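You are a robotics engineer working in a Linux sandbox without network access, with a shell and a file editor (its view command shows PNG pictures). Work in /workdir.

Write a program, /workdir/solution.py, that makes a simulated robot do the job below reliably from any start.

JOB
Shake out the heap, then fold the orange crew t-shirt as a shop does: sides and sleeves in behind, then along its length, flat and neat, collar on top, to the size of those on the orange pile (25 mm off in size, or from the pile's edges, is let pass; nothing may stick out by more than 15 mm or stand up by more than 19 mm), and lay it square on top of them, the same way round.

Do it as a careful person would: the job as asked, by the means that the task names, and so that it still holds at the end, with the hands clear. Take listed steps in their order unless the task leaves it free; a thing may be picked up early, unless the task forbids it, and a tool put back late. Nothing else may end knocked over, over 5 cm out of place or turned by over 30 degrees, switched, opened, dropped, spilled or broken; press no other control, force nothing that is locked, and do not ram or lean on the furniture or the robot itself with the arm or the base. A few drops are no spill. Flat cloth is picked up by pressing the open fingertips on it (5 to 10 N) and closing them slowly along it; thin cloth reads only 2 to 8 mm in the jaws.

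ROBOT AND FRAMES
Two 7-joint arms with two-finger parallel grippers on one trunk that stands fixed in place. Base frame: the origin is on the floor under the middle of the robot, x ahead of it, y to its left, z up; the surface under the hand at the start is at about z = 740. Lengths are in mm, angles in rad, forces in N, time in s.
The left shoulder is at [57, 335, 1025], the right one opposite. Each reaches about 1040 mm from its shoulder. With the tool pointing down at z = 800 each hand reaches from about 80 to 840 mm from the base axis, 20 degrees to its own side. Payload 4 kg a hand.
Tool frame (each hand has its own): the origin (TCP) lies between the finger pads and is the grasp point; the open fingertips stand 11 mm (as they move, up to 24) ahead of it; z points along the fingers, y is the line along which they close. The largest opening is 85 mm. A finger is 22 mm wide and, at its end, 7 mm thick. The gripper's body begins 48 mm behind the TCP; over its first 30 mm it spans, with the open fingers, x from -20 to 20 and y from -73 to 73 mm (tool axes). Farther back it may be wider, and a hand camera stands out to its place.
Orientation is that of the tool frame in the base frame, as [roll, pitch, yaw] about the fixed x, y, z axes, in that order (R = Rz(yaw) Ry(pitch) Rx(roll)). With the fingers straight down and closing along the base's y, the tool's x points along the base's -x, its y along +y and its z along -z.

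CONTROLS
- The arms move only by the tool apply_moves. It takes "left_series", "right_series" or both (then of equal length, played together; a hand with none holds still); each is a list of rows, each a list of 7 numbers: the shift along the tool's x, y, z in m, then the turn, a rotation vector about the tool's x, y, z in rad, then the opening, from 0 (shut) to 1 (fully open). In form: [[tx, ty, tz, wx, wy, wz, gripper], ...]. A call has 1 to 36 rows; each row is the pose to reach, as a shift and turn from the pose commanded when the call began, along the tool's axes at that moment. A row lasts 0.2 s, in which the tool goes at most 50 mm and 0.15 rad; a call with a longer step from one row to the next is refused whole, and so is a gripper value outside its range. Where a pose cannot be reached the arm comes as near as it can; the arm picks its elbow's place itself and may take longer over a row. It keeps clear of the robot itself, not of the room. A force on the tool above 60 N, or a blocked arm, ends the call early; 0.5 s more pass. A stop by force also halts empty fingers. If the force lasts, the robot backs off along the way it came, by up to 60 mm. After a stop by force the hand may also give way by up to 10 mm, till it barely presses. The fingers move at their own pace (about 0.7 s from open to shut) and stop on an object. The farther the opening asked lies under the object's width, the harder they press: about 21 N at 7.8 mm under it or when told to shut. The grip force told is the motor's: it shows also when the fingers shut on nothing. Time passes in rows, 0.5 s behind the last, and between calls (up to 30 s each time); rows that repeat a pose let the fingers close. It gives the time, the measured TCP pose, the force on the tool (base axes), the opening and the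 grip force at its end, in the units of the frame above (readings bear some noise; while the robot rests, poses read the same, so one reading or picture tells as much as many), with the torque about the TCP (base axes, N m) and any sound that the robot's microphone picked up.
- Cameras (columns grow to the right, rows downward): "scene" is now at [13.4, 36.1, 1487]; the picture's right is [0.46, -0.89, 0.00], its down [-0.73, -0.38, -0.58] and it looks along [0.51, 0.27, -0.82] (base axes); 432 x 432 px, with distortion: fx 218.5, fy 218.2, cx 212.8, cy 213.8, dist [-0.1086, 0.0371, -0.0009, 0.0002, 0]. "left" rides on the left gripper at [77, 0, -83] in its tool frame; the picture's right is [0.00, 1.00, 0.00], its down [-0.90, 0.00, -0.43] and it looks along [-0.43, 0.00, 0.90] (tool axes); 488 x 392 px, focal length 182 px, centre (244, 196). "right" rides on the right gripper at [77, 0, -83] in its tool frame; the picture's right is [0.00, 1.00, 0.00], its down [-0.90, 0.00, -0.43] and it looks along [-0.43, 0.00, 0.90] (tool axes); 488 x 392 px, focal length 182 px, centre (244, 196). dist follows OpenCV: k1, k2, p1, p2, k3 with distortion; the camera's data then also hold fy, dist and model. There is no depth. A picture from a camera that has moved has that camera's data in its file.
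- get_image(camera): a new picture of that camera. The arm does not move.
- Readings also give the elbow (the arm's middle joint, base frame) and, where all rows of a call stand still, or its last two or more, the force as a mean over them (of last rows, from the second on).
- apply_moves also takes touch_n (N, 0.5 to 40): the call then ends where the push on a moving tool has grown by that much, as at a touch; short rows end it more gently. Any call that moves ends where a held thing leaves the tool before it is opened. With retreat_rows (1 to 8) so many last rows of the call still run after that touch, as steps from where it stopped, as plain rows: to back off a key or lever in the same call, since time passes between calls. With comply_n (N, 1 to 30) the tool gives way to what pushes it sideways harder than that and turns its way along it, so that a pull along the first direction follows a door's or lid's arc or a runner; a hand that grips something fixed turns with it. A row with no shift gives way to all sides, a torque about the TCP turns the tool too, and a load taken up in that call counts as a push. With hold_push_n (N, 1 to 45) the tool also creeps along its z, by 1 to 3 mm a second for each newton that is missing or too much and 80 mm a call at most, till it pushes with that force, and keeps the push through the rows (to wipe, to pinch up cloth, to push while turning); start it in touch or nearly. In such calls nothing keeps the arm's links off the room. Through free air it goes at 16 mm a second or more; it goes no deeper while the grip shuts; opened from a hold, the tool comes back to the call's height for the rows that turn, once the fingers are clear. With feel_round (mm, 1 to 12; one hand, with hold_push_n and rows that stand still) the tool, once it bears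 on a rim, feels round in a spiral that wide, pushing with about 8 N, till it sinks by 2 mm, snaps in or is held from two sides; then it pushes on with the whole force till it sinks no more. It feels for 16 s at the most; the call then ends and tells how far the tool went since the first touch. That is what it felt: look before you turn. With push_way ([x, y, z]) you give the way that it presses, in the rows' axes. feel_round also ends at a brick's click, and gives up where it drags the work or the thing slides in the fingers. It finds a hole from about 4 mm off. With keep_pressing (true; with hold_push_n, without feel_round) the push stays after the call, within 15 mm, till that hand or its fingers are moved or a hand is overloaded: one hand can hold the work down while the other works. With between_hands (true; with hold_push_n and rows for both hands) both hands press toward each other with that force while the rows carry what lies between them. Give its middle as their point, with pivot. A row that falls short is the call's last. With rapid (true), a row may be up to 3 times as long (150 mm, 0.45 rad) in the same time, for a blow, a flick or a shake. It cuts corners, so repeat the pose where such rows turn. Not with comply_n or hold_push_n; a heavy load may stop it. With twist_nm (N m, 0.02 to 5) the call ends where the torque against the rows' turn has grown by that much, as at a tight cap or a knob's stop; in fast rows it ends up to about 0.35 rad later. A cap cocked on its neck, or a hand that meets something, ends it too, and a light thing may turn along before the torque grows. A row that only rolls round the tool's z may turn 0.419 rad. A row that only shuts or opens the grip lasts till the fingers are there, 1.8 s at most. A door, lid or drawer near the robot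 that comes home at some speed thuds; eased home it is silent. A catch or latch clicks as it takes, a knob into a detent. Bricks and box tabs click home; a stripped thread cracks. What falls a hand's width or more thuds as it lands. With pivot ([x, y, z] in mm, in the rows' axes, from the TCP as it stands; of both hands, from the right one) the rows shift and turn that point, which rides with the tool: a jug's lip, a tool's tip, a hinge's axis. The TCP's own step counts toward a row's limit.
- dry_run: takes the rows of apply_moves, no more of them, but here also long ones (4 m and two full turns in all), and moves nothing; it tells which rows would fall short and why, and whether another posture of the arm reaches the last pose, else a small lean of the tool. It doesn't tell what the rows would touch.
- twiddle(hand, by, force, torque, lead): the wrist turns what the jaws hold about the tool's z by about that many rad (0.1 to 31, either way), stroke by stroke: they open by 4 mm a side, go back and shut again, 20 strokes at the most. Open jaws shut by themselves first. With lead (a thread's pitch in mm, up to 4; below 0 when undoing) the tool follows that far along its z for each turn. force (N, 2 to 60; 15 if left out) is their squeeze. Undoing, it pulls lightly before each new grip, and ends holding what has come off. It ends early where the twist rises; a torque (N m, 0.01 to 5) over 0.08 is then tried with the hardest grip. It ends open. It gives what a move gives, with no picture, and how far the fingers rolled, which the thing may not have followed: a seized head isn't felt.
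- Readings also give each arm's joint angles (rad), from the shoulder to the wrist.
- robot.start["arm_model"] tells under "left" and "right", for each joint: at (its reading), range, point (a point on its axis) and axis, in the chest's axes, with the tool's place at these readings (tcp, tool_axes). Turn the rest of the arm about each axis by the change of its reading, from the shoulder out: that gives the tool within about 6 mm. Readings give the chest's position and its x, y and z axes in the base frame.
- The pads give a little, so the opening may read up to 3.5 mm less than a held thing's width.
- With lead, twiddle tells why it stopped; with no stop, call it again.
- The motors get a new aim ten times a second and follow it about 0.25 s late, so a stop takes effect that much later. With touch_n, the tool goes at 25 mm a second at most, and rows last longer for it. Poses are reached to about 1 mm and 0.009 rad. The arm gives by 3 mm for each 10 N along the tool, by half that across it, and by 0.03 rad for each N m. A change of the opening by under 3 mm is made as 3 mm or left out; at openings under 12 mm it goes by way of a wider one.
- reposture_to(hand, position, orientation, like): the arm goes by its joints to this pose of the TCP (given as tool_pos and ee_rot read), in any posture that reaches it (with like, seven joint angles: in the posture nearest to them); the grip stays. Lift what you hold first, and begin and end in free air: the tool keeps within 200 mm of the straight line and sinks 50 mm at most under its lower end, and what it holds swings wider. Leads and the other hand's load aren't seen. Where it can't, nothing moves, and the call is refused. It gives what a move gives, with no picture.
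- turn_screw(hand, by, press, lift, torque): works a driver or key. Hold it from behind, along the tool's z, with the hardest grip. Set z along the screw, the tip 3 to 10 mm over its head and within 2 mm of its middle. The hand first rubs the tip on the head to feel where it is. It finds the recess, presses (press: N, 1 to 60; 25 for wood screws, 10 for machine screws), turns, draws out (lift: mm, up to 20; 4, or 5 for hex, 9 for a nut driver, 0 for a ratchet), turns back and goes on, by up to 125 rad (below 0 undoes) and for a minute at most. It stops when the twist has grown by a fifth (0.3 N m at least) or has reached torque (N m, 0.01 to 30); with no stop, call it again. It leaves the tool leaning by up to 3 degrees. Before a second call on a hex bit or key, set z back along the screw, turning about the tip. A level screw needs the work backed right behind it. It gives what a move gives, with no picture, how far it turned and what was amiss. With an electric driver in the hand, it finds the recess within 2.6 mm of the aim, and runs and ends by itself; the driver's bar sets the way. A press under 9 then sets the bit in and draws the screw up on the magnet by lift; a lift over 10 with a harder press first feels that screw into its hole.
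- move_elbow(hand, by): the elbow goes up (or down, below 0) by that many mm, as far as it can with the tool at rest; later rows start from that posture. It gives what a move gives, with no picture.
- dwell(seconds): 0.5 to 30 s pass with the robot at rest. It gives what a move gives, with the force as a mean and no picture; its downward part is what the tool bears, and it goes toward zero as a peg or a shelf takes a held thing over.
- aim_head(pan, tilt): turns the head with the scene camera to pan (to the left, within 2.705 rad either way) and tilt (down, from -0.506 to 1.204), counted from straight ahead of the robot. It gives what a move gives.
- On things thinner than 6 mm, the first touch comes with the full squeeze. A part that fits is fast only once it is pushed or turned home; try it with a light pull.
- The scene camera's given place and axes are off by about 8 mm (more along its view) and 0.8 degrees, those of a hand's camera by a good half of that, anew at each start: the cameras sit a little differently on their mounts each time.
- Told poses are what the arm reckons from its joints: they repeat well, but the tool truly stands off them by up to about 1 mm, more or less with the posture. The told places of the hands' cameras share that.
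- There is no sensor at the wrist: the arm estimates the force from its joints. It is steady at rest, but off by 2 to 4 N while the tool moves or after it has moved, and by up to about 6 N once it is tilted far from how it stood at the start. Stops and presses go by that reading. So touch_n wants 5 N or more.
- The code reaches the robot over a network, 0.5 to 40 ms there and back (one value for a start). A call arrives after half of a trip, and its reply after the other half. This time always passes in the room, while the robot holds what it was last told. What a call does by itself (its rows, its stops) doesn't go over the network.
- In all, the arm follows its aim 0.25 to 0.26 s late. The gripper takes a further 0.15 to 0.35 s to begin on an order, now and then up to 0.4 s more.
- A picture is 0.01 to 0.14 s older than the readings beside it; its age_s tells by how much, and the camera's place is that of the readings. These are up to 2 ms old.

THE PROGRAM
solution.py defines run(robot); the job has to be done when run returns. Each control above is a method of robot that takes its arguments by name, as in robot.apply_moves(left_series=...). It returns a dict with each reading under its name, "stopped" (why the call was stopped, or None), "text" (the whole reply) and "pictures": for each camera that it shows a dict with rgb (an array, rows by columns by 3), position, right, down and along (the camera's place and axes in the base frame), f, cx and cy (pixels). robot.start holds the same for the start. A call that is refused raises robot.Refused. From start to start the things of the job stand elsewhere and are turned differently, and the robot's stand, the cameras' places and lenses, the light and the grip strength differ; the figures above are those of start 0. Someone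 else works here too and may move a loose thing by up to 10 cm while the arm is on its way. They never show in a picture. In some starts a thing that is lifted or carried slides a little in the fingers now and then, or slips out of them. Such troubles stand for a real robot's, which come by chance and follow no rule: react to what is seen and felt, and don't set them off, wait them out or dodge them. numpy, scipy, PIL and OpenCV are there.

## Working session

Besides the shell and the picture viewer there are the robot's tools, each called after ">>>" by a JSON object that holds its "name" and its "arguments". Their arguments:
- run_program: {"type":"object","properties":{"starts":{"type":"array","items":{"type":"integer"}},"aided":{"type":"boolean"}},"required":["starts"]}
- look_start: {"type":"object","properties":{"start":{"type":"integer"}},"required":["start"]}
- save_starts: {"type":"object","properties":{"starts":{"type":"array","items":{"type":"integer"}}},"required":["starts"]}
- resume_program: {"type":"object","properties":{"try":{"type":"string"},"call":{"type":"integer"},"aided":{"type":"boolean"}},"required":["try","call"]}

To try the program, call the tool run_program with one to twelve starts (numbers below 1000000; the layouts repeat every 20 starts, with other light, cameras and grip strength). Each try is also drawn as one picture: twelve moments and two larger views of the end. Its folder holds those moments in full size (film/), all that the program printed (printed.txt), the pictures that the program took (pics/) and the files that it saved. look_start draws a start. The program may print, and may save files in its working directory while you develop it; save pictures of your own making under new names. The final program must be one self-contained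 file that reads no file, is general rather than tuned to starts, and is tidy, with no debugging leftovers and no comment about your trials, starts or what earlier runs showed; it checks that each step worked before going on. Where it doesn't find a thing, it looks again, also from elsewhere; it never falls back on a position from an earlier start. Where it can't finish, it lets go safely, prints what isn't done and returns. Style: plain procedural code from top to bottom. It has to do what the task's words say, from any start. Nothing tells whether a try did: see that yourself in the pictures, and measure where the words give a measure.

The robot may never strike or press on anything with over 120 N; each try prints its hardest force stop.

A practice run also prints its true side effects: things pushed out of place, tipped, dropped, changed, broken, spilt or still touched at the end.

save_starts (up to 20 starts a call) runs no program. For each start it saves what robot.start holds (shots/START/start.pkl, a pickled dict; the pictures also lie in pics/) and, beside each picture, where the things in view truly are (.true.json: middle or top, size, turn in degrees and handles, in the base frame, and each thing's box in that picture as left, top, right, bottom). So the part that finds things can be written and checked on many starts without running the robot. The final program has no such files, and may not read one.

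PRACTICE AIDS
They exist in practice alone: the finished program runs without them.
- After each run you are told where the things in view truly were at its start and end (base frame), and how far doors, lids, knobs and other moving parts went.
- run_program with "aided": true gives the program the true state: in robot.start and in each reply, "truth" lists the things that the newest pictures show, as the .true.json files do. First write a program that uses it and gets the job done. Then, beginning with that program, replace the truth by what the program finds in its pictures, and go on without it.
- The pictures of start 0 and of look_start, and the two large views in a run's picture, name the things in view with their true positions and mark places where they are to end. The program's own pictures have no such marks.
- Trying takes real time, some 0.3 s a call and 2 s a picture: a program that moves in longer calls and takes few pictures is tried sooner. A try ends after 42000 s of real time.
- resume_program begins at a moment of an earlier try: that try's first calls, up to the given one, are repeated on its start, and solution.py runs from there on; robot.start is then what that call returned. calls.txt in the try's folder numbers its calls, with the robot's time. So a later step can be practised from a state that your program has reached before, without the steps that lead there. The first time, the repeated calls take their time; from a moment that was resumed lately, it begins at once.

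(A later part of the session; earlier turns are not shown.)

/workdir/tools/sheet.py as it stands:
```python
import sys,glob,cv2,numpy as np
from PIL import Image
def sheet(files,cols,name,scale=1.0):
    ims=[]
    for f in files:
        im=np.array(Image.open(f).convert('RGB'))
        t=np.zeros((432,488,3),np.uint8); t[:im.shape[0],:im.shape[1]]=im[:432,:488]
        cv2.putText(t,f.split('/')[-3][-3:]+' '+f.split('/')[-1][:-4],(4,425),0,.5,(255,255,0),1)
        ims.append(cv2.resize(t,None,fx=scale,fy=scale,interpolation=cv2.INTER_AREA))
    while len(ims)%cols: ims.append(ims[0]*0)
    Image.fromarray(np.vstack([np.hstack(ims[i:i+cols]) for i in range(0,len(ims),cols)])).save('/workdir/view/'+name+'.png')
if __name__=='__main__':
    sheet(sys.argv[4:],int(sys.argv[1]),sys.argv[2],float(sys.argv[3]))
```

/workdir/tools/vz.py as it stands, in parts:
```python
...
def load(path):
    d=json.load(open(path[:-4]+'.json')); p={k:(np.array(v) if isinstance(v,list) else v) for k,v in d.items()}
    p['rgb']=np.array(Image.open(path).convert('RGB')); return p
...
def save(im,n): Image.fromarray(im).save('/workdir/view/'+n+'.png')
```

```bash
cd /workdir; cat sim/mock.py; cat sim/kin.py; cat loc.sh; cat sim/run*.py 2>/dev/null; ls sim
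```

```text
import numpy as np, cv2, pickle, sys, os, time, json, copy
sys.path[:0]=['/workdir/sim','/workdir/tools']
from scipy.spatial.transform import Rotation as Rot
from PIL import Image
import cloth, kin, vz
from cloth import K, v4, BOX, BT, fingers, tipz
H=('left','right'); DT=0.025
class Refused(Exception): pass
def tube(a,b,r,n=8):
    d=(b-a)/np.linalg.norm(b-a); u=np.cross(d,[.3,.5,.81]); u/=np.linalg.norm(u); w=np.cross(d,u); t=np.arange(n)*2*np.pi/n
    ring=np.cos(t)[:,None]*u+np.sin(t)[:,None]*w; m=7
    P=np.vstack([a-d*r+ring*r*.4]+[a+(b-a)*k/(m-3)+ring*r for k in range(m-2)]+[b+d*r+ring*r*.4])
    return P,np.array([[[j*n+i,j*n+(i+1)%n,j*n+n+i],[j*n+(i+1)%n,j*n+n+(i+1)%n,j*n+n+i]] for j in range(m-1) for i in range(n)]).reshape(-1,3)
def texture(g):
    T=np.ones((2,800,1000),np.float32); t=np.zeros((800,1000),np.uint8); cv2.putText(t,'GUTTER CREW',(408,int(800-g['neck'][1]+g.get('pr',215))),0,.85,255,4); T[0]-=t/255*.65
    for s,d in enumerate((g['fd'],g['bd'])):
        t=np.zeros((800,1000),np.uint8); cv2.ellipse(t,(500,int(800-g['neck'][1])),(int(g['neck'][0])+10,int(d)+10),0,0,180,255,22); T[s]-=t/255*.15; T[s,778:781]*=.7
    return T
class Robot:
    Refused=Refused
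    def __init__(s,seed,out,aided=False,par=None,state=None):
        s.rng=r=np.random.default_rng(seed); s.out=out; os.makedirs(out+'/pics',exist_ok=True); s.aided=aided; s.n=0; s.t=0.; s.active=0.; s.frames=[]; s.minc={}; s.maxF=0
        st=pickle.load(open(f'/workdir/shots/{seed%20}/start.pkl','rb')); s.c=c=cloth.Cloth(par={**cloth.PAR,**(par or {})}); s.tex=texture(c.geo); s.slip=(par or {}).get('slip',0)
        s.head=list(st['head pan, tilt']); s.sc={k:v for k,v in st['pictures']['scene'].items() if k!='rgb'}; s.a={}
        for h in H:
            q=np.array(st[h+'_joint angles']); p,R,_,_=kin.fk(h,q); pc=st['pictures'][h]; p0=np.array(st[h+'_tool_pos']); R0=Rot.from_euler('xyz',st[h+'_ee_rot']).as_matrix()
            s.a[h]=dict(q=q,p=p,R=R,cp=p.copy(),cR=R.copy(),f=[(p.copy(),R.copy())]*2,w=85.,g=85.,pin=None,F=np.zeros(3),sq=0.,stall=False,
                        mount=(R0.T@(pc['position']-p0),R0.T@np.stack([pc['right'],pc['down'],pc['along']],1)))
        s.err={k:(r.normal(0,e/1.7,3),Rot.from_rotvec(r.normal(0,np.radians(e/10)/1.7,3)).as_matrix()) for k,e in(('scene',8),('left',4.5),('right',4.5))}
        s.gain=r.uniform(.7,1.1)*r.uniform(.93,1.07,3)
        piles=[(588,-189,-91),(668,-250,-77),(656,-302,-75),(614,-313,-90),(578,-208,-86),(616,-203,-93),(514,-189,-105),(574,-299,-86),(650,-230,-82),(619,-314,-88),(545,-185,-103),(640,-280,-90),(746,-200,-100),(677,-324,-83),(570,-188,-100),(530,-201,-91),(555,-248,-102),(576,-252,-78),(549,-217,-83),(630,-250,-88)]
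        x,y,a=piles[seed%20]; a=np.radians(a+90); s.pile=(np.array([x,y]),a); c.box[8:12]=[x/1000,y/1000,np.cos(a),np.sin(a)]
        s.quiet=0; s.sync(True)
        if isinstance(state,np.ndarray): c.x[:c.nc]=state; s.quiet=99
        elif state is not None: state(c,r)
        else: s.heap(seed)
        s.start=s.reply(None,['scene','left','right']); s.start['arm_model']=st['arm_model']
    def heap(s,seed):
        c=s.c; f=f'/workdir/sim/heaps/{c.nc}_{seed%40}.npy'; r=np.random.default_rng(seed%40)
        if not os.path.exists(f):
            c.flat(np.array([600,330]),r.uniform(0,6.3),z=1450); i=r.integers(c.nc); c.x[:c.nc,:2]+=[.46,.25]-c.x[i,:2]; c.w[i]=0; c.par[5]=4; c.step(600); c.par[5]=c.P['damp']
            for k in range(140): c.v[i]=[.15*np.cos(k/9),.15*np.sin(k/9),-.19,0]; c.step(10)
            c.w[i]=c.w0[i]; c.step(600); c.x[:c.nc,:2]+=[.46,.25]-c.x[:c.nc,:2].mean(0); c.step(100); os.makedirs('/workdir/sim/heaps',exist_ok=True); np.save(f,c.x[:c.nc])
        c.x[:c.nc]=np.load(f); c.v[:]=0; s.quiet=99
    def sync(s,jump=False):
        c=s.c; cap=[]
        for k,h in enumerate(H):
            a=s.a[h]; sl=slice(c.nc+32*k,c.nc+32*k+32); X=(fingers(a['w'])@a['R'].T+a['p'])/1000
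            if a.get('ghost',-9)>s.t-DT*1.5:
                L=(c.x[:c.nc,:3]*1000-a['p'])@a['R']
                if a['w']<30 or((np.abs(L[:,0])<22)&(np.abs(np.abs(L[:,1])-a['w']/2-8)<20)&(L[:,2]<tipz(a['w'])-6)&(L[:,2]>-60)).any(): a['ghost']=s.t+.05
                c.x[sl,:3]=X+(2 if a['ghost']>s.t else 0); c.v[sl]=0
            elif jump: c.x[sl,:3]=X; c.v[sl]=0
            else: c.v[sl,:3]=(X-c.x[sl,:3])/DT
            if a['pin'] is not None and not jump: i,L=a['pin']; c.v[i,:3]=((L@a['R'].T+a['p'])/1000-c.x[i,:3])/DT
            for p,q,r in kin.caps(h,a['q'])[:5]: cap+=[[*(p/1000),r/1000],[*((q-p)/1000),0]]
        c.cap=np.array(cap); c.ncap=len(cap)//2
    def support(s,P):
        c=s.c; z=740.; d=P[:2]-s.pile[0]; a=s.pile[1]
        if abs(d@[np.cos(a),np.sin(a)])<186 and abs(d@[-np.sin(a),np.cos(a)])<143: z=779.
        if P[0]<245 or P[1]>790: return 0.
        if P[2]>z+45: return z
        X=c.x[c.tr][:,:,:3]*1000-P; cr=X[:,:,0]*np.roll(X[:,:,1],1,1)-X[:,:,1]*np.roll(X[:,:,0],1,1); zz=X[:,:,2].mean(1)
        n=int((((cr>0).all(1)|(cr<0).all(1))&(zz<6)&(zz>z-P[2]-5)).sum()); th=c.par[1]*1000
        return z+(th*(.5+n*.8) if n else 0)
    def tick(s,aims):
        c=s.c; s.t+=DT
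        for k,h in enumerate(H):
            a=s.a[h]; p,R=aims[h]
            for j in range(2):
                fp,fR=a['f'][j]; p=fp+(p-fp)*.19; R=fR@Rot.from_rotvec(Rot.from_matrix(fR.T@R).as_rotvec()*.19).as_matrix(); a['f']=[(p,R) if i==j else a['f'][i] for i in range(2)]
            if a['g']>a['w']+.5:
                a['w']=min(a['g'],a['w']+121*DT); a['stall']=False
                if a['pin'] is not None: c.w[a['pin'][0]]=c.w0[0]; a['pin']=None; a['ghost']=s.t+.2
            elif a['g']<a['w']-.1 and not a['stall']:
                if a['sq']<2.5 or a['w']>40: a['w']=max(a['g'],a['w']-(121 if a['w']>25 else 60)*DT)
                if a['w']<=40 and(a['sq']>=2.5 or a['w']<3): a['stall']=True; s.pin(h)
            if a['pin'] is not None and s.slip and s.rng.random()<s.slip*DT: c.w[a['pin'][0]]=c.w0[0]; a['pin']=None; a['ghost']=s.t+.2; a['w']=14.; a['g0']=a['g']; a['g']=14.; a['ts']=s.t; print('  [mock] slip',h)
            if 'ts' in a and s.t>a['ts']+1: a.pop('ts'); a['g']=min(a['g'],a['g0']); a['stall']=False
            a['F']=np.zeros(3)
            if p[2]<850:
                t=tipz(a['w']); tips=np.array([[x,sy*(a['w']/2+y),t] for sy in(-1,1) for x,y in((-11,0),(11,0),(-11,7),(11,7))])@R.T+p
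                pen=max(s.support(T)-T[2] for T in(tips[np.argmin(tips[:4,2])],tips[4+np.argmin(tips[4:,2])]))
                if pen>0: p=p+[0,0,pen]; a['F'][2]=pen*3.3; s.maxF=max(s.maxF,pen*3.3)
            if np.abs(p-a['p']).max()>.02 or np.abs(R-a['R']).max()>1e-4:
                q=kin.ik(h,a['q'],p,R,4); d=q-a['q']; a['q']=a['q']+d*min(1,2.5*DT/(np.abs(d).max()+1e-9)); a['p'],a['R'],_,_=kin.fk(h,a['q'])
        X=c.x[:c.nc,:3]*1000; near=min(np.linalg.norm(X-s.a[h]['p'],axis=1).min() for h in H)<90
        if near or s.quiet<12:
            s.sync(); c.out[:]=0; c.step(10); s.active+=DT; s.quiet=s.quiet+1 if np.quantile(np.abs(c.v[:c.nc]).max(1),.98)<.008 and not near else 0
            for k,h in enumerate(H): y=s.a[h]['R'][:,1]; s.a[h]['sq']=min(-c.out[2*k,:3]@y,c.out[2*k+1,:3]@y)/50/2.5e-7
        else: s.sync(True)
        if round(s.t/DT)%8==0:
            for k,v in kin.clearance(s.a['left']['q'],s.a['right']['q']).items():
                if v<s.minc.get(k,(1e9,))[0]: s.minc[k]=(round(v),round(s.t,1))
        if round(s.t/DT)%20==0: s.frames.append((s.t,(c.x[:c.nc,:3]*1000).astype(np.float32),{h:(s.a[h]['q'].copy(),s.a[h]['w']) for h in H}))
    def pin(s,h):
        c=s.c; a=s.a[h]; L=(c.x[:c.nc,:3]*1000-a['p'])@a['R']; t=tipz(a['w']); e=c.ed[:c.ne]; ids=[]
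        for u in np.linspace(0,1,7):
            Q=L[e[:,0]]*(1-u)+L[e[:,1]]*u; ok=(np.abs(Q[:,0])<11)&(np.abs(Q[:,1])<a['w']/2+3)&(Q[:,2]<t-1)&(Q[:,2]>t-38); ids+=list(e[ok,int(u>.5)])
        i=np.array([k for k in np.unique(ids) if c.w[k]>0],int)
        if len(i): a['pin']=(i,L[i]); c.w[i]=0
        print('  [mock] pin',h,'w %.1f'%a['w'],c.uv[i].round().astype(int).tolist()[:14] if len(i)<15 else (len(i),c.uv[i].min(0).round(),c.uv[i].max(0).round()))
    def aims(s): return {h:(s.a[h]['cp'],s.a[h]['cR']) for h in H}
    def wait(s,T):
        for _ in range(int(round(T/DT))): s.tick(s.aims())
    def apply_moves(s,left_series=None,right_series=None,rapid=False,touch_n=None,hold_push_n=None,push_way=None,keep_pressing=False):
        ser={h:np.array(x,float) for h,x in zip(H,(left_series,right_series)) if x is not None}; n=len(next(iter(ser.values()))); k=3 if rapid else 1; stop=None; rows={}
        for h,x in ser.items():
            R=Rot.from_rotvec(np.vstack([np.zeros(3),x[:,3:6]])); d=np.diff(np.vstack([np.zeros(3),x[:,:3]]),axis=0); dr=(R[:-1].inv()*R[1:]).as_rotvec(); an=np.linalg.norm(dr,axis=1)
            roll=(np.abs(dr[:,:2]).max(1)<1e-3)&(an<.419)&(np.linalg.norm(d,axis=1)<1e-4)
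            if len(x)!=n or not 1<=n<=36 or np.linalg.norm(d,axis=1).max()>.05*k+1e-6 or ((an>.15*k+1e-6)&~roll).any() or x[:,6].min()<0 or x[:,6].max()>1 or(rapid and hold_push_n): raise Refused(f'bad rows {h} {len(x)} {np.linalg.norm(d,axis=1).max()} {an.max()}')
            a=s.a[h]; rows[h]=[(a['cp']+a['cR']@r[:3]*1000,a['cR']@Rot.from_rotvec(r[3:6]).as_matrix(),r[6]*85) for r in x]
        off={h:np.zeros(3) for h in ser}; F0={h:s.a[h]['F'][2] for h in ser}; way={h:s.a[h]['cR']@np.array(push_way if push_way is not None else[0,0,1.]) for h in ser}
        for i in range(n):
            fr={h:(s.a[h]['cp']-off[h],s.a[h]['cR']) for h in ser}; dist=max(np.linalg.norm(rows[h][i][0]-fr[h][0]) for h in ser); ang=max(np.abs(rows[h][i][1]-fr[h][1]).max() for h in ser)
            grip=any(abs(rows[h][i][2]-s.a[h]['g'])>1 for h in ser)and dist<.1 and ang<1e-3; m=int(max(.2,dist/25 if touch_n else 0)/DT+.5); j=0
            for h in ser:
                if 'ts' not in s.a[h]: s.a[h]['g']=rows[h][i][2]
            while j<m or(grip and j<72 and(j<14 or any(abs(s.a[h]['w']-s.a[h]['g'])>.6 and not s.a[h]['stall'] for h in ser))):
                j+=1; t=min(1,j/m)
                for h in ser:
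                    a=s.a[h]
                    if hold_push_n:
                        e=hold_push_n-a['F'][2]; v=max(16,2*e) if a['F'][2]==0 else 2*e
                        if a['g']<a['w']-.6 and not a['stall']: v=min(v,0)*3
                        off[h]=off[h]+way[h]*v*DT
                    a['cp']=fr[h][0]+(rows[h][i][0]-fr[h][0])*t+off[h]; a['cR']=fr[h][1]@Rot.from_rotvec(Rot.from_matrix(fr[h][1].T@rows[h][i][1]).as_rotvec()*t).as_matrix()
                s.tick(s.aims())
                if any(s.a[h]['F'][2]-F0[h]>(touch_n or 60) for h in ser): stop='touch' if touch_n else 'force'; break
            if stop:
                for h in ser: s.a[h]['cp']=s.a[h]['p']-[0,0,2.]
                break
        s.wait(.5)
        for h in ser:
            a=s.a[h]; e=np.linalg.norm(a['cp']-a['p']); er=Rot.from_matrix(a['cR'].T@a['R']).magnitude()
            if (e>6 and a['F'][2]==0) or er>.05: print('  [mock] SHORT',h,round(e),round(er,2),a['cp'].round(),a['q'].round(2)); a['cp'],a['cR']=a['p'].copy(),a['R'].copy()
        return s.reply(stop)
    def dwell(s,seconds): s.wait(seconds); return s.reply(None)
    def aim_head(s,pan,tilt): d=max(abs(pan-s.head[0]),abs(tilt-s.head[1])); s.head=[pan,tilt]; s.wait(.6+d*1.5); return s.reply(None)
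    def get_image(s,camera): return s.reply(None,[camera])
    def camera(s,cam):
        if cam=='scene':
            p,t=s.head; f=np.array([np.cos(p),np.sin(p),0]); r=np.array([np.sin(p),-np.cos(p),0]); al=f*np.cos(t)-np.array([0,0,np.sin(t)]); dn=np.cross(al,r)
            return {**s.sc,'position':np.array([-56.5,0,1555.7])+al*101.4-dn*24.7,'right':r,'down':dn,'along':al}
        a=s.a[cam]; A=a['R']@a['mount'][1]; return dict(position=a['p']+a['R']@a['mount'][0],right=A[:,0],down=A[:,1],along=A[:,2],f=181.7,cx=244.,cy=196.)
    def render(s,p,W,Hh,X=None,arms=None):
        c=s.c; X=c.x[:c.nc,:3]*1000 if X is None else X; arms=arms or{h:(s.a[h]['q'],s.a[h]['w']) for h in H}
        u,v=np.meshgrid(np.arange(W),np.arange(Hh)); x=(u-p['cx'])/p['f']; y=(v-p['cy'])/p.get('fy',p['f'])
        if p.get('dist') is not None: q=cv2.undistortPoints(np.stack([x,y],-1).reshape(-1,1,2),np.eye(3),np.array(p['dist'])).reshape(Hh,W,2); x,y=q[...,0],q[...,1]
        D=p['along']+x[...,None]*p['right']+y[...,None]*p['down']; o=p['position']; t=(740-o[2])/np.minimum(D[...,2],-1e-6); P=o+D*t[...,None]
        tab=(t>0)&(P[...,0]>245)&(P[...,0]<1040)&(P[...,1]<790); zb=np.where(tab,t+1,1e9).ravel(); img=np.where(tab[...,None],[135,140,142],np.where((P[...,0]>1040)[...,None],[175,172,172],[105,98,95])).astype(np.float32).reshape(-1,3)
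        ob=np.zeros((W*Hh,4)); ib=np.full(W*Hh,-1,np.int32); parts=[]
        def draw(V,T,at,id0):
            z=(V-o)@p['along']; uv=vz.project(p,V); bad=(z<12)|(np.linalg.norm(V-o,axis=1)>z*(2.2 if 'dist' in p else 9)); K.raster(v4(np.c_[np.nan_to_num(uv),np.where(bad,-1,z)]),at,np.ascontiguousarray(T,np.int32),len(T),W,Hh,zb,ob,ib,id0)
        N=np.cross(X[c.tr[:,1]]-X[c.tr[:,0]],X[c.tr[:,2]]-X[c.tr[:,0]]); N/=np.linalg.norm(N,axis=1)[:,None]+1e-9; sg=np.sign(((o-X[c.tr[:,0]])*N).sum(1)); lit=(N*sg[:,None])@np.array([-.3,.2,.93])
        draw(X,c.tr,v4(np.concatenate([c.uv[c.tr][:,:,:2],np.repeat((.72+.28*lit)[:,None,None],3,1),np.repeat(((c.side+0.)+(sg<0)*2)[:,None,None],3,1)],2).reshape(-1,4)),0)
        a=s.pile[1]; f=np.array([np.cos(a),np.sin(a)]); r=np.array([f[1],-f[0]]); g=c.geo; L=g['neck'][1]
        for z in (745,755,765,772,779):
            U=np.array([[0,L-186],[-143,L-372],[143,L-372],[143,L-25],[85,L],[0,L-15],[-85,L],[-143,L-25]],float); T=np.array([[0,i,i%7+1] for i in range(1,8)]); sh=0 if z>760 else 16
            draw(np.c_[s.pile[0]+U[:,:1]*r+(U[:,1:]-L+186+sh)*f,np.full(8,z)],T,v4(np.c_[U[T.ravel()],np.full(21,1 if z==779 else .6)]),0)
        for h in H:
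            q,w=arms[h]; tp,R,_,_=kin.fk(h,q); cp=kin.caps(h,q); F=fingers(w)
            for k in range(4): draw(F[8*k:8*k+8]@R.T+tp,BT,np.zeros((36,4)),100000)
            for sy in(-1,1): draw((BOX*[26,sy*22,45]+[-13,sy*(w/4+22),-95])@R.T+tp,BT,np.zeros((36,4)),100000)
            draw((BOX*[52,76,95]+[-26,-38,-150])@R.T+tp,BT,np.zeros((36,4)),100000)
            for k,(a_,b_,r_) in enumerate(cp[:5]):
                if k==3 or(k in(2,4) and np.linalg.norm(cp[4][0]-o)<70): continue
                V,T=tube(a_,b_,r_); draw(V,T,np.zeros((len(T)*3,4)),200000)
        m=(ib>=0)&(ib<100000); q=ob[m]; sd=np.round(q[:,3]).astype(int); tx=np.where(sd<2,s.tex[sd%2,np.clip(800-q[:,1],0,799).astype(int),np.clip(q[:,0]+500,0,999).astype(int)],.75)
        img[m]=(q[:,2]*tx)[:,None]*[195,108,55]; img[(ib>=100000)]=28; img[ib>=200000]=170
        return np.clip(cv2.GaussianBlur(img.reshape(Hh,W,3),(0,0),.6)*s.gain+s.rng.normal(0,2,(Hh,W,3)),0,255).astype(np.uint8)
    def reply(s,stop,cams=()):
        s.n+=1; r={'stopped':stop,'text':'','clock':round(s.t,1),'pictures':{},'head pan, tilt':list(s.head)}
        for h in H:
            a=s.a[h]; r.update({h+'_tool_pos':a['p'].round(1).tolist(),h+'_ee_rot':Rot.from_matrix(a['R']).as_euler('xyz').round(3).tolist(),h+'_wrist_force':a['F'].round(1).tolist(),h+'_gripper_width':round(a['w'] if a['pin'] is not None or not a['stall'] else 0.,1),h+'_grasp_force':21. if a['stall'] else 0.,h+'_joint angles':a['q'].round(3).tolist(),h+'_elbow':kin.fk(h,a['q'])[2][3].round(1).tolist()})
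        for cam in cams:
            p=s.camera(cam); dp,dR=s.err[cam]; A=np.stack([p['right'],p['down'],p['along']],1); B=A@dR; tr={**p,'position':p['position']+A@dp,'right':B[:,0],'down':B[:,1],'along':B[:,2]}
            p['rgb']=s.render(tr,*((432,432) if cam=='scene' else(488,392))); r['pictures'][cam]=p; f=f'{s.out}/pics/{s.n-1:03d}_{cam}'
            Image.fromarray(p['rgb']).save(f+'.png',compress_level=1); json.dump({k:np.asarray(v).tolist() for k,v in p.items() if k!='rgb'},open(f+'.json','w')); np.save(f+'.npy',(s.c.x[:s.c.nc,:3]*1000).astype(np.float32))
        if s.aided:
            X=s.c.x[:s.c.nc,:3]*1000; k=X[s.c.keys].round().tolist(); r['truth']=[dict(name='orange crew t-shirt',centre=X.mean(0).round().tolist(),top_z=round(X[:,2].max()),own_corners=k[:4],neck=k[4]),dict(name='folded crew t-shirt',centre=[*s.pile[0],769],yaw=np.degrees(s.pile[1])-90,size=[286,372,20])]
        return r
    def film(s,t0=0,t1=1e9,n=24,name='film',cols=6):
        fr=[f for f in s.frames if t0<=f[0]<=t1]; fr=[fr[i] for i in np.linspace(0,len(fr)-1,n).round().astype(int)]; ims=[]
        o=np.array([1750,700,1750.]); al=np.array([480,150,1080])-o; al/=np.linalg.norm(al); r=np.cross(al,[0,0,1]); r/=np.linalg.norm(r)
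        for t,X,arms in fr:
            im=s.render(dict(position=o,right=r,down=np.cross(al,r),along=al,f=300,cx=140,cy=140),280,280,X,arms); cv2.putText(im,'%.1f'%t,(2,12),0,.45,(255,255,0)); ims.append(im)
        Image.fromarray(np.vstack([np.hstack(ims[i:i+cols]) for i in range(0,n,cols)])).save(f'{s.out}/{name}.png')
def go(prog,seed,aided=False,tag='m',par=None,state=None,entry='run'):
    import shutil, traceback, contextlib
    out=f'/workdir/local/{tag}_{seed}'; shutil.rmtree(out,ignore_errors=True); r=Robot(seed,out,aided,par,state); os.chdir(out); g={'__name__':'sol'}; t=time.time()
    with open('printed.txt','w',buffering=1) as f, contextlib.redirect_stdout(f):
        try: exec(compile(open(prog).read(),prog,'exec'),g); g[entry](r)
        except Exception: traceback.print_exc(file=f)
        r.wait(.5); print('END t=%.0f active=%.0f real=%.0f maxF=%.0f'%(r.t,r.active,time.time()-t,r.maxF),r.minc)
    r.film(); pickle.dump(r.frames,open('frames.pkl','wb')); np.save('end.npy',r.c.x[:r.c.nc]); return r
if __name__=='__main__':
    a=sys.argv; kw=dict(x.split('=') for x in a[3:]); par={k:float(kw.pop(k)) for k in list(kw) if k in cloth.PAR or k=='slip'}
    for sd in a[2].split(','): go(os.path.abspath(a[1]) if a[1][0]=='/' else '/workdir/'+a[1],int(sd),par=par,**kw)
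import numpy as np, pickle
from scipy.spatial.transform import Rotation as Rot
M=pickle.load(open('/workdir/shots/0/start.pkl','rb'))['arm_model']; CH=np.array([0,0,1024.8])
A={h:{k:np.array(M[h][k],float) for k in M[h]} for h in M}
def rv(a,t):
    K=np.array([[0,-a[2],a[1]],[a[2],0,-a[0]],[-a[1],a[0],0]]); return np.eye(3)+np.sin(t)*K+(1-np.cos(t))*K@K
for h in A:
    A[h]['axis']/=np.linalg.norm(A[h]['axis'],axis=1)[:,None]; A[h]['R']=Rot.from_matrix(A[h]['tool_axes'].T).as_matrix()
def fk(h,q):
    m=A[h]; R=np.eye(3); t=CH.copy(); P=[]; X=[]
    for i in range(7):
        P.append(R@m['point'][i]+t); X.append(R@m['axis'][i]); r=rv(m['axis'][i],q[i]-m['at'][i]); t=t+R@(m['point'][i]-r@m['point'][i]); R=R@r
    return R@m['tcp']+t,R@m['R'],np.array(P),np.array(X)
def ik(h,q,p,R,it=12):
    q=q.copy(); lo,hi=A[h]['range'].T
    for k in range(it):
        tp,tR,P,X=fk(h,q); e=np.r_[(p-tp)/300,Rot.from_matrix(R@tR.T).as_rotvec()]
        if np.abs(e).max()<3e-4 and k: break
        J=np.vstack([np.cross(X,tp-P).T/300,X.T]); w=np.ones(7)
        u=(q-(lo+hi)/2)/((hi-lo)/2); g=-0.02*u**7*(k==0); g[3]=0
        for _ in range(3):
            Jw=J*w; Ji=Jw.T@np.linalg.inv(Jw@Jw.T+1e-3*np.eye(6)); dq=w*(Ji@e+g-Ji@(Jw@g))
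            bad=((q+dq>hi)|(q+dq<lo))&(w>0)&((q>hi-1e-6)|(q<lo+1e-6))
            if not bad.any(): break
            w[bad]=0
        q=np.clip(q+dq*min(1,0.3/(np.abs(dq).max()+1e-9)),lo,hi)
    return q
def caps(h,q):
    p,R,P,X=fk(h,q); z=R[:,2]; c=p+R@[65,0,-110.]
    return [(P[1],P[3],50.),(P[3],P[5],45.),(P[5],p-150*z,45.),(p-150*z,p-90*z,40.),(c-30*R[:,1],c+30*R[:,1],24.),(p-60*z-45*R[:,1],p-60*z+45*R[:,1],20.),(p-50*z,p+10*z,14.)]
def segd(a,b,c,d):
    t=np.linspace(0,1,15)[:,None]; P=a+t*(b-a); u=d-c; s=np.clip((P-c)@u/(u@u),0,1)[:,None]
    return np.linalg.norm(P-c-s*u,axis=1).min()
def clearance(ql,qr):
    L,R=caps('left',ql),caps('right',qr); o={}
    o['arms']=min(segd(a,b,c,d)-r-s for a,b,r in L for c,d,s in R)
    o['mast']=min(segd(a,b,np.array([-40,0,850.]),np.array([-20,0,1500.]))-r-60 for a,b,r in L+R)
    o['table']=min([min(a[2],b[2])-r-740 for K in (L,R) for a,b,r in K[1:6]])
    o['wall']=min([1045-max(a[0],b[0])-r for a,b,r in L+R])
    o['self']=min(segd(K[0][0],K[0][1],a,b)-r-50 for K in (L,R) for a,b,r in K[2:])
    return o
#!/bin/bash
# loc.sh seedsA seedsB args...
export OMP_NUM_THREADS=1 OPENBLAS_NUM_THREADS=1; cd /workdir; cp solution.py /tmp/sol_$$.py
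A=$1; B=$2; shift 2
python3 sim/mock.py /tmp/sol_$$.py $A "$@" & python3 sim/mock.py /tmp/sol_$$.py $B "$@"; wait
cloth.py
heaps
jit.py
kern.py
kin.py
mock.py
```

```bash
cd /workdir; cat shots/0/pics/000_scene.true.json | head -c 1800; echo; python3 - <<'E'
import json,glob
for k in range(20):
    seen=set()
    for f in sorted(glob.glob(f'shots/{k}/pics/*.true.json')):
        d=json.load(open(f)); d=d['things'] if isinstance(d,dict) else d
        for t in d:
            if 'folded' in t['name']:
                s=str({a:b for a,b in t.items() if a not in('box','name')})
                if s not in seen: seen.add(s); print(k,s[:150])
E
```

```text
{"time_s": 0.0, "things": [{"name": "orange crew t-shirt", "centre": [447.0, 253.0, 784.0], "corners": [[357.0, 323.0, 743.0], [381.0, 108.0, 747.0], [555.0, 181.0, 750.0], [510.0, 328.0, 801.0]], "top_z": 884.0, "own_corners": [[353.0, 245.0, 743.0], [457.0, 271.0, 742.0], [366.0, 128.0, 752.0], [378.0, 312.0, 741.0]], "lies_open": 0.12, "neck": [556.0, 221.0, 744.0], "box": [187, 182, 245, 247]}, {"name": "folded crew t-shirt", "centre": [588.0, -189.0, 769.0], "size": [286.0, 372.0, 20.0], "yaw": -91.0, "tilt": 0, "foot_top_z": [760.0, 779.0], "box": [287, 194, 374, 290]}, {"name": "folded crew t-shirt", "centre": [605.0, -187.0, 749.0], "size": [286.0, 372.0, 20.0], "yaw": -94.0, "tilt": 0, "foot_top_z": [736.0, 762.0], "box": [283, 217, 357, 290]}]}
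0 {'centre': [588.0, -189.0, 769.0], 'size': [286.0, 372.0, 20.0], 'yaw': -91.0, 'tilt': 0, 'foot_top_z': [760.0, 779.0]}
0 {'centre': [605.0, -187.0, 749.0], 'size': [286.0, 372.0, 20.0], 'yaw': -94.0, 'tilt': 0, 'foot_top_z': [736.0, 762.0]}
4 {'centre': [578.0, -208.0, 769.0], 'size': [286.0, 372.0, 20.0], 'yaw': -86.0, 'tilt': 0, 'foot_top_z': [760.0, 779.0]}
4 {'centre': [594.0, -199.0, 749.0], 'size': [286.0, 372.0, 20.0], 'yaw': -89.0, 'tilt': 0, 'foot_top_z': [736.0, 762.0]}
5 {'centre': [616.0, -203.0, 769.0], 'size': [286.0, 372.0, 20.0], 'yaw': -93.0, 'tilt': 0, 'foot_top_z': [760.0, 779.0]}
5 {'centre': [633.0, -205.0, 749.0], 'size': [286.0, 372.0, 20.0], 'yaw': -96.0, 'tilt': 0, 'foot_top_z': [736.0, 762.0]}
6 {'centre': [514.0, -189.0, 769.0], 'size': [286.0, 372.0, 20.0], 'yaw': -105.0, 'tilt': 0, 'foot_top_z': [760.0, 779.0]}
6 {'centre': [529.0, -183.0, 749.0], 'size': [286.0, 372.0, 20.0], 'yaw': -107.0, 'tilt': 0, 'foot_top_z': [736.0, 762.0]}
10 {'centre': [545.0, -185.0, 769.0], 'size': [286.0, 372.0, 20.0], 'yaw': -103.0, 'tilt': 0, 'foot_top_z': [760.0, 779.0]}
10 {'centre': [560.0, -180.0, 749.0], 'size': [286.0, 372.0, 20.0], 'yaw': -106.0, 'tilt': 0, 'foot_top_z': [736.0, 762.0]}
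14 {'centre': [570.0, -188.0, 769.0], 'size': [286.0, 372.0, 20.0], 'yaw': -100.0, 'tilt': 0, 'foot_top_z': [760.0, 779.0]}
14 {'centre': [586.0, -187.0, 749.0], 'size': [286.0, 372.0, 20.0], 'yaw': -102.0, 'tilt': 0, 'foot_top_z': [736.0, 762.0]}
15 {'centre': [530.0, -201.0, 769.0], 'size': [286.0, 372.0, 20.0], 'yaw': -91.0, 'tilt': 0, 'foot_top_z': [760.0, 779.0]}
15 {'centre': [547.0, -200.0, 749.0], 'size': [286.0, 372.0, 20.0], 'yaw': -94.0, 'tilt': 0, 'foot_top_z': [736.0, 762.0]}
16 {'centre': [555.0, -248.0, 769.0], 'size': [286.0, 372.0, 20.0], 'yaw': -102.0, 'tilt': 0, 'foot_top_z': [760.0, 779.0]}
16 {'centre': [570.0, -244.0, 749.0], 'size': [286.0, 372.0, 20.0], 'yaw': -105.0, 'tilt': 0, 'foot_top_z': [736.0, 762.0]}
17 {'centre': [576.0, -252.0, 769.0], 'size': [286.0, 372.0, 20.0], 'yaw': -78.0, 'tilt': 0, 'foot_top_z': [760.0, 779.0]}
18 {'centre': [549.0, -217.0, 769.0], 'size': [286.0, 372.0, 20.0], 'yaw': -83.0, 'tilt': 0, 'foot_top_z': [760.0, 779.0]}
18 {'centre': [563.0, -205.0, 749.0], 'size': [286.0, 372.0, 20.0], 'yaw': -86.0, 'tilt': 0, 'foot_top_z': [736.0, 762.0]}
```

```bash
cd /workdir; ls runs/005_start109/pics/*.png runs/005_start110/pics/*.png runs/005_start111/pics/*.png | xargs -n1 | sed 's/runs\/005_start//' | tr '\n' ' '; python3 tools/sheet.py 3 a 1.15 runs/005_start108/pics/019_right.png runs/005_start108/pics/022_right.png runs/005_start108/pics/033_scene.png $(ls runs/005_start109/pics/*.png | tail -9 | head -6)
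```

```text
109/pics/000_left.png 109/pics/000_right.png 109/pics/000_scene.png 109/pics/003_left.png 109/pics/004_right.png 109/pics/013_scene.png 109/pics/014_right.png 109/pics/016_scene.png 109/pics/017_right.png 109/pics/019_right.png 109/pics/022_right.png 109/pics/023_scene.png 109/pics/028_scene.png 109/pics/033_scene.png 109/pics/037_left.png 109/pics/038_right.png 109/pics/039_scene.png 110/pics/000_left.png 110/pics/000_right.png 110/pics/000_scene.png 110/pics/003_left.png 110/pics/004_right.png 110/pics/013_scene.png 110/pics/014_right.png 110/pics/016_scene.png 110/pics/017_right.png 110/pics/019_right.png 110/pics/022_right.png 110/pics/023_scene.png 110/pics/028_scene.png 110/pics/033_scene.png 110/pics/038_left.png 110/pics/039_right.png 110/pics/040_scene.png 111/pics/000_left.png 111/pics/000_right.png 111/pics/000_scene.png 111/pics/004_left.png 111/pics/005_right.png 111/pics/013_scene.png 111/pics/014_right.png 111/pics/016_scene.png 111/pics/017_right.png 111/pics/019_right.png 111/pics/022_right.png 111/pics/023_scene.png 111/pics/028_scene.png 111/pics/033_scene.png 111/pics/037_left.png 111/pics/038_right.png 111/pics/039_scene.png 
```

View /workdir/view/a.png

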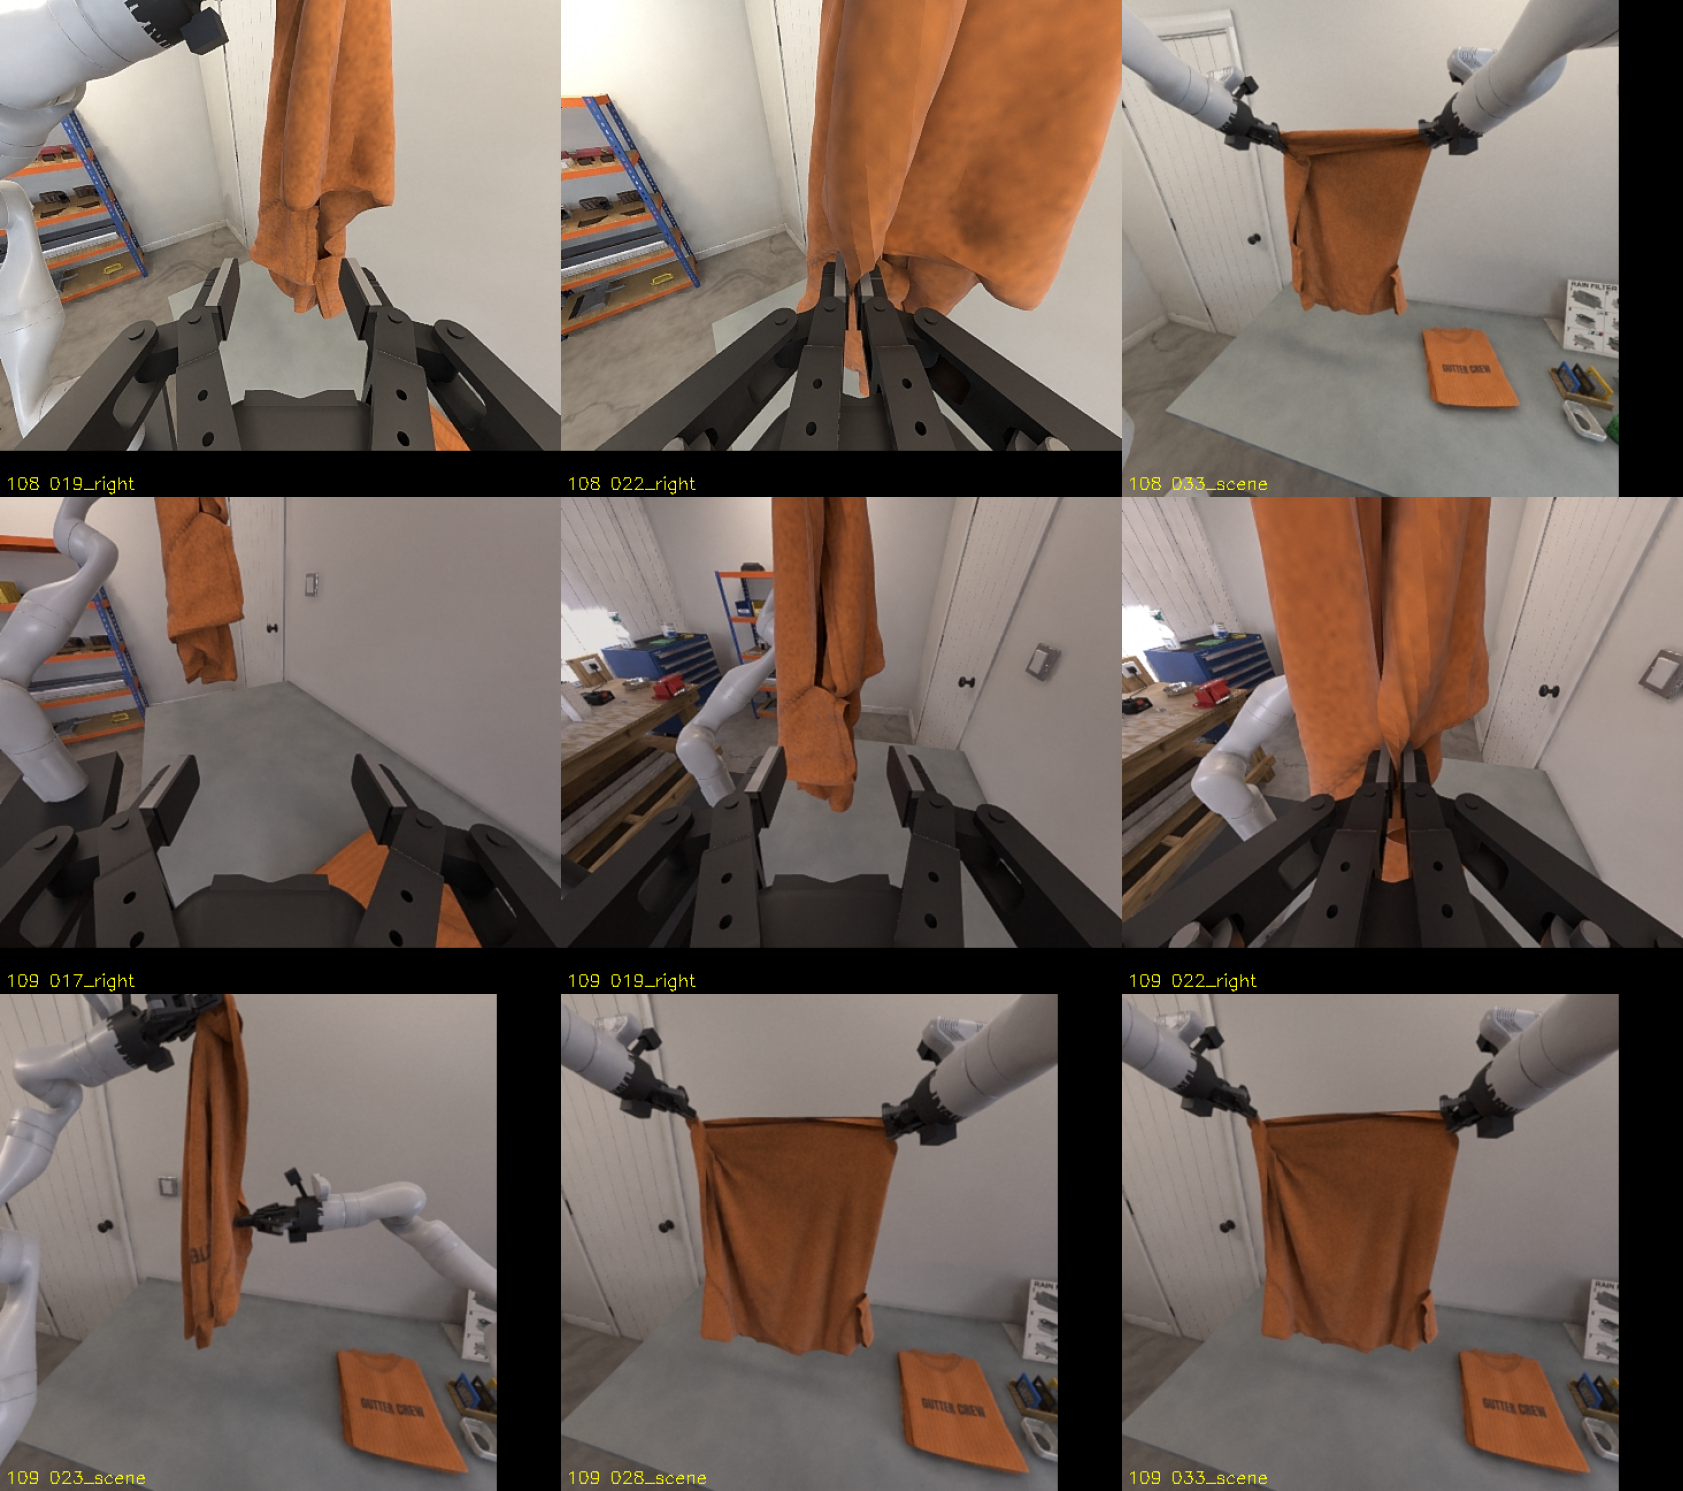

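```bash
cd /workdir; cat > /tmp/a.py <<'E'
import cv2,numpy as np
from PIL import Image
L=[('100/pics/014_right',(60,40,260,200)),('100/pics/038_left',(130,100,380,260)),('101/pics/038_right',(100,60,300,200)),('109/pics/019_right',(170,130,350,330)),('108/pics/019_right',(200,130,380,300)),('101/pics/050_right',(190,60,430,250)),('100/pics/056_right',(70,0,330,180)),('100/pics/051_scene',(100,120,320,270)),('101/pics/060_scene',(100,120,340,280))]
o=[]
for f,(a,b,c,d) in L:
    im=np.array(Image.open('runs/005_start'+f+'.png').convert('RGB'))[b:d,a:c]
    s=min(560/im.shape[1],420/im.shape[0]); im=cv2.resize(im,None,fx=s,fy=s,interpolation=cv2.INTER_CUBIC)
    im=np.clip(im*(235/np.percentile(im[...,0],98)),0,255).astype(np.uint8)
    t=np.zeros((420,560,3),np.uint8); t[:im.shape[0],:im.shape[1]]=im; o.append(t)
Image.fromarray(np.vstack([np.hstack(o[i:i+3]) for i in (0,3,6)])).save('view/a.png')
E
python3 /tmp/a.py
```

```text
(no output)
```

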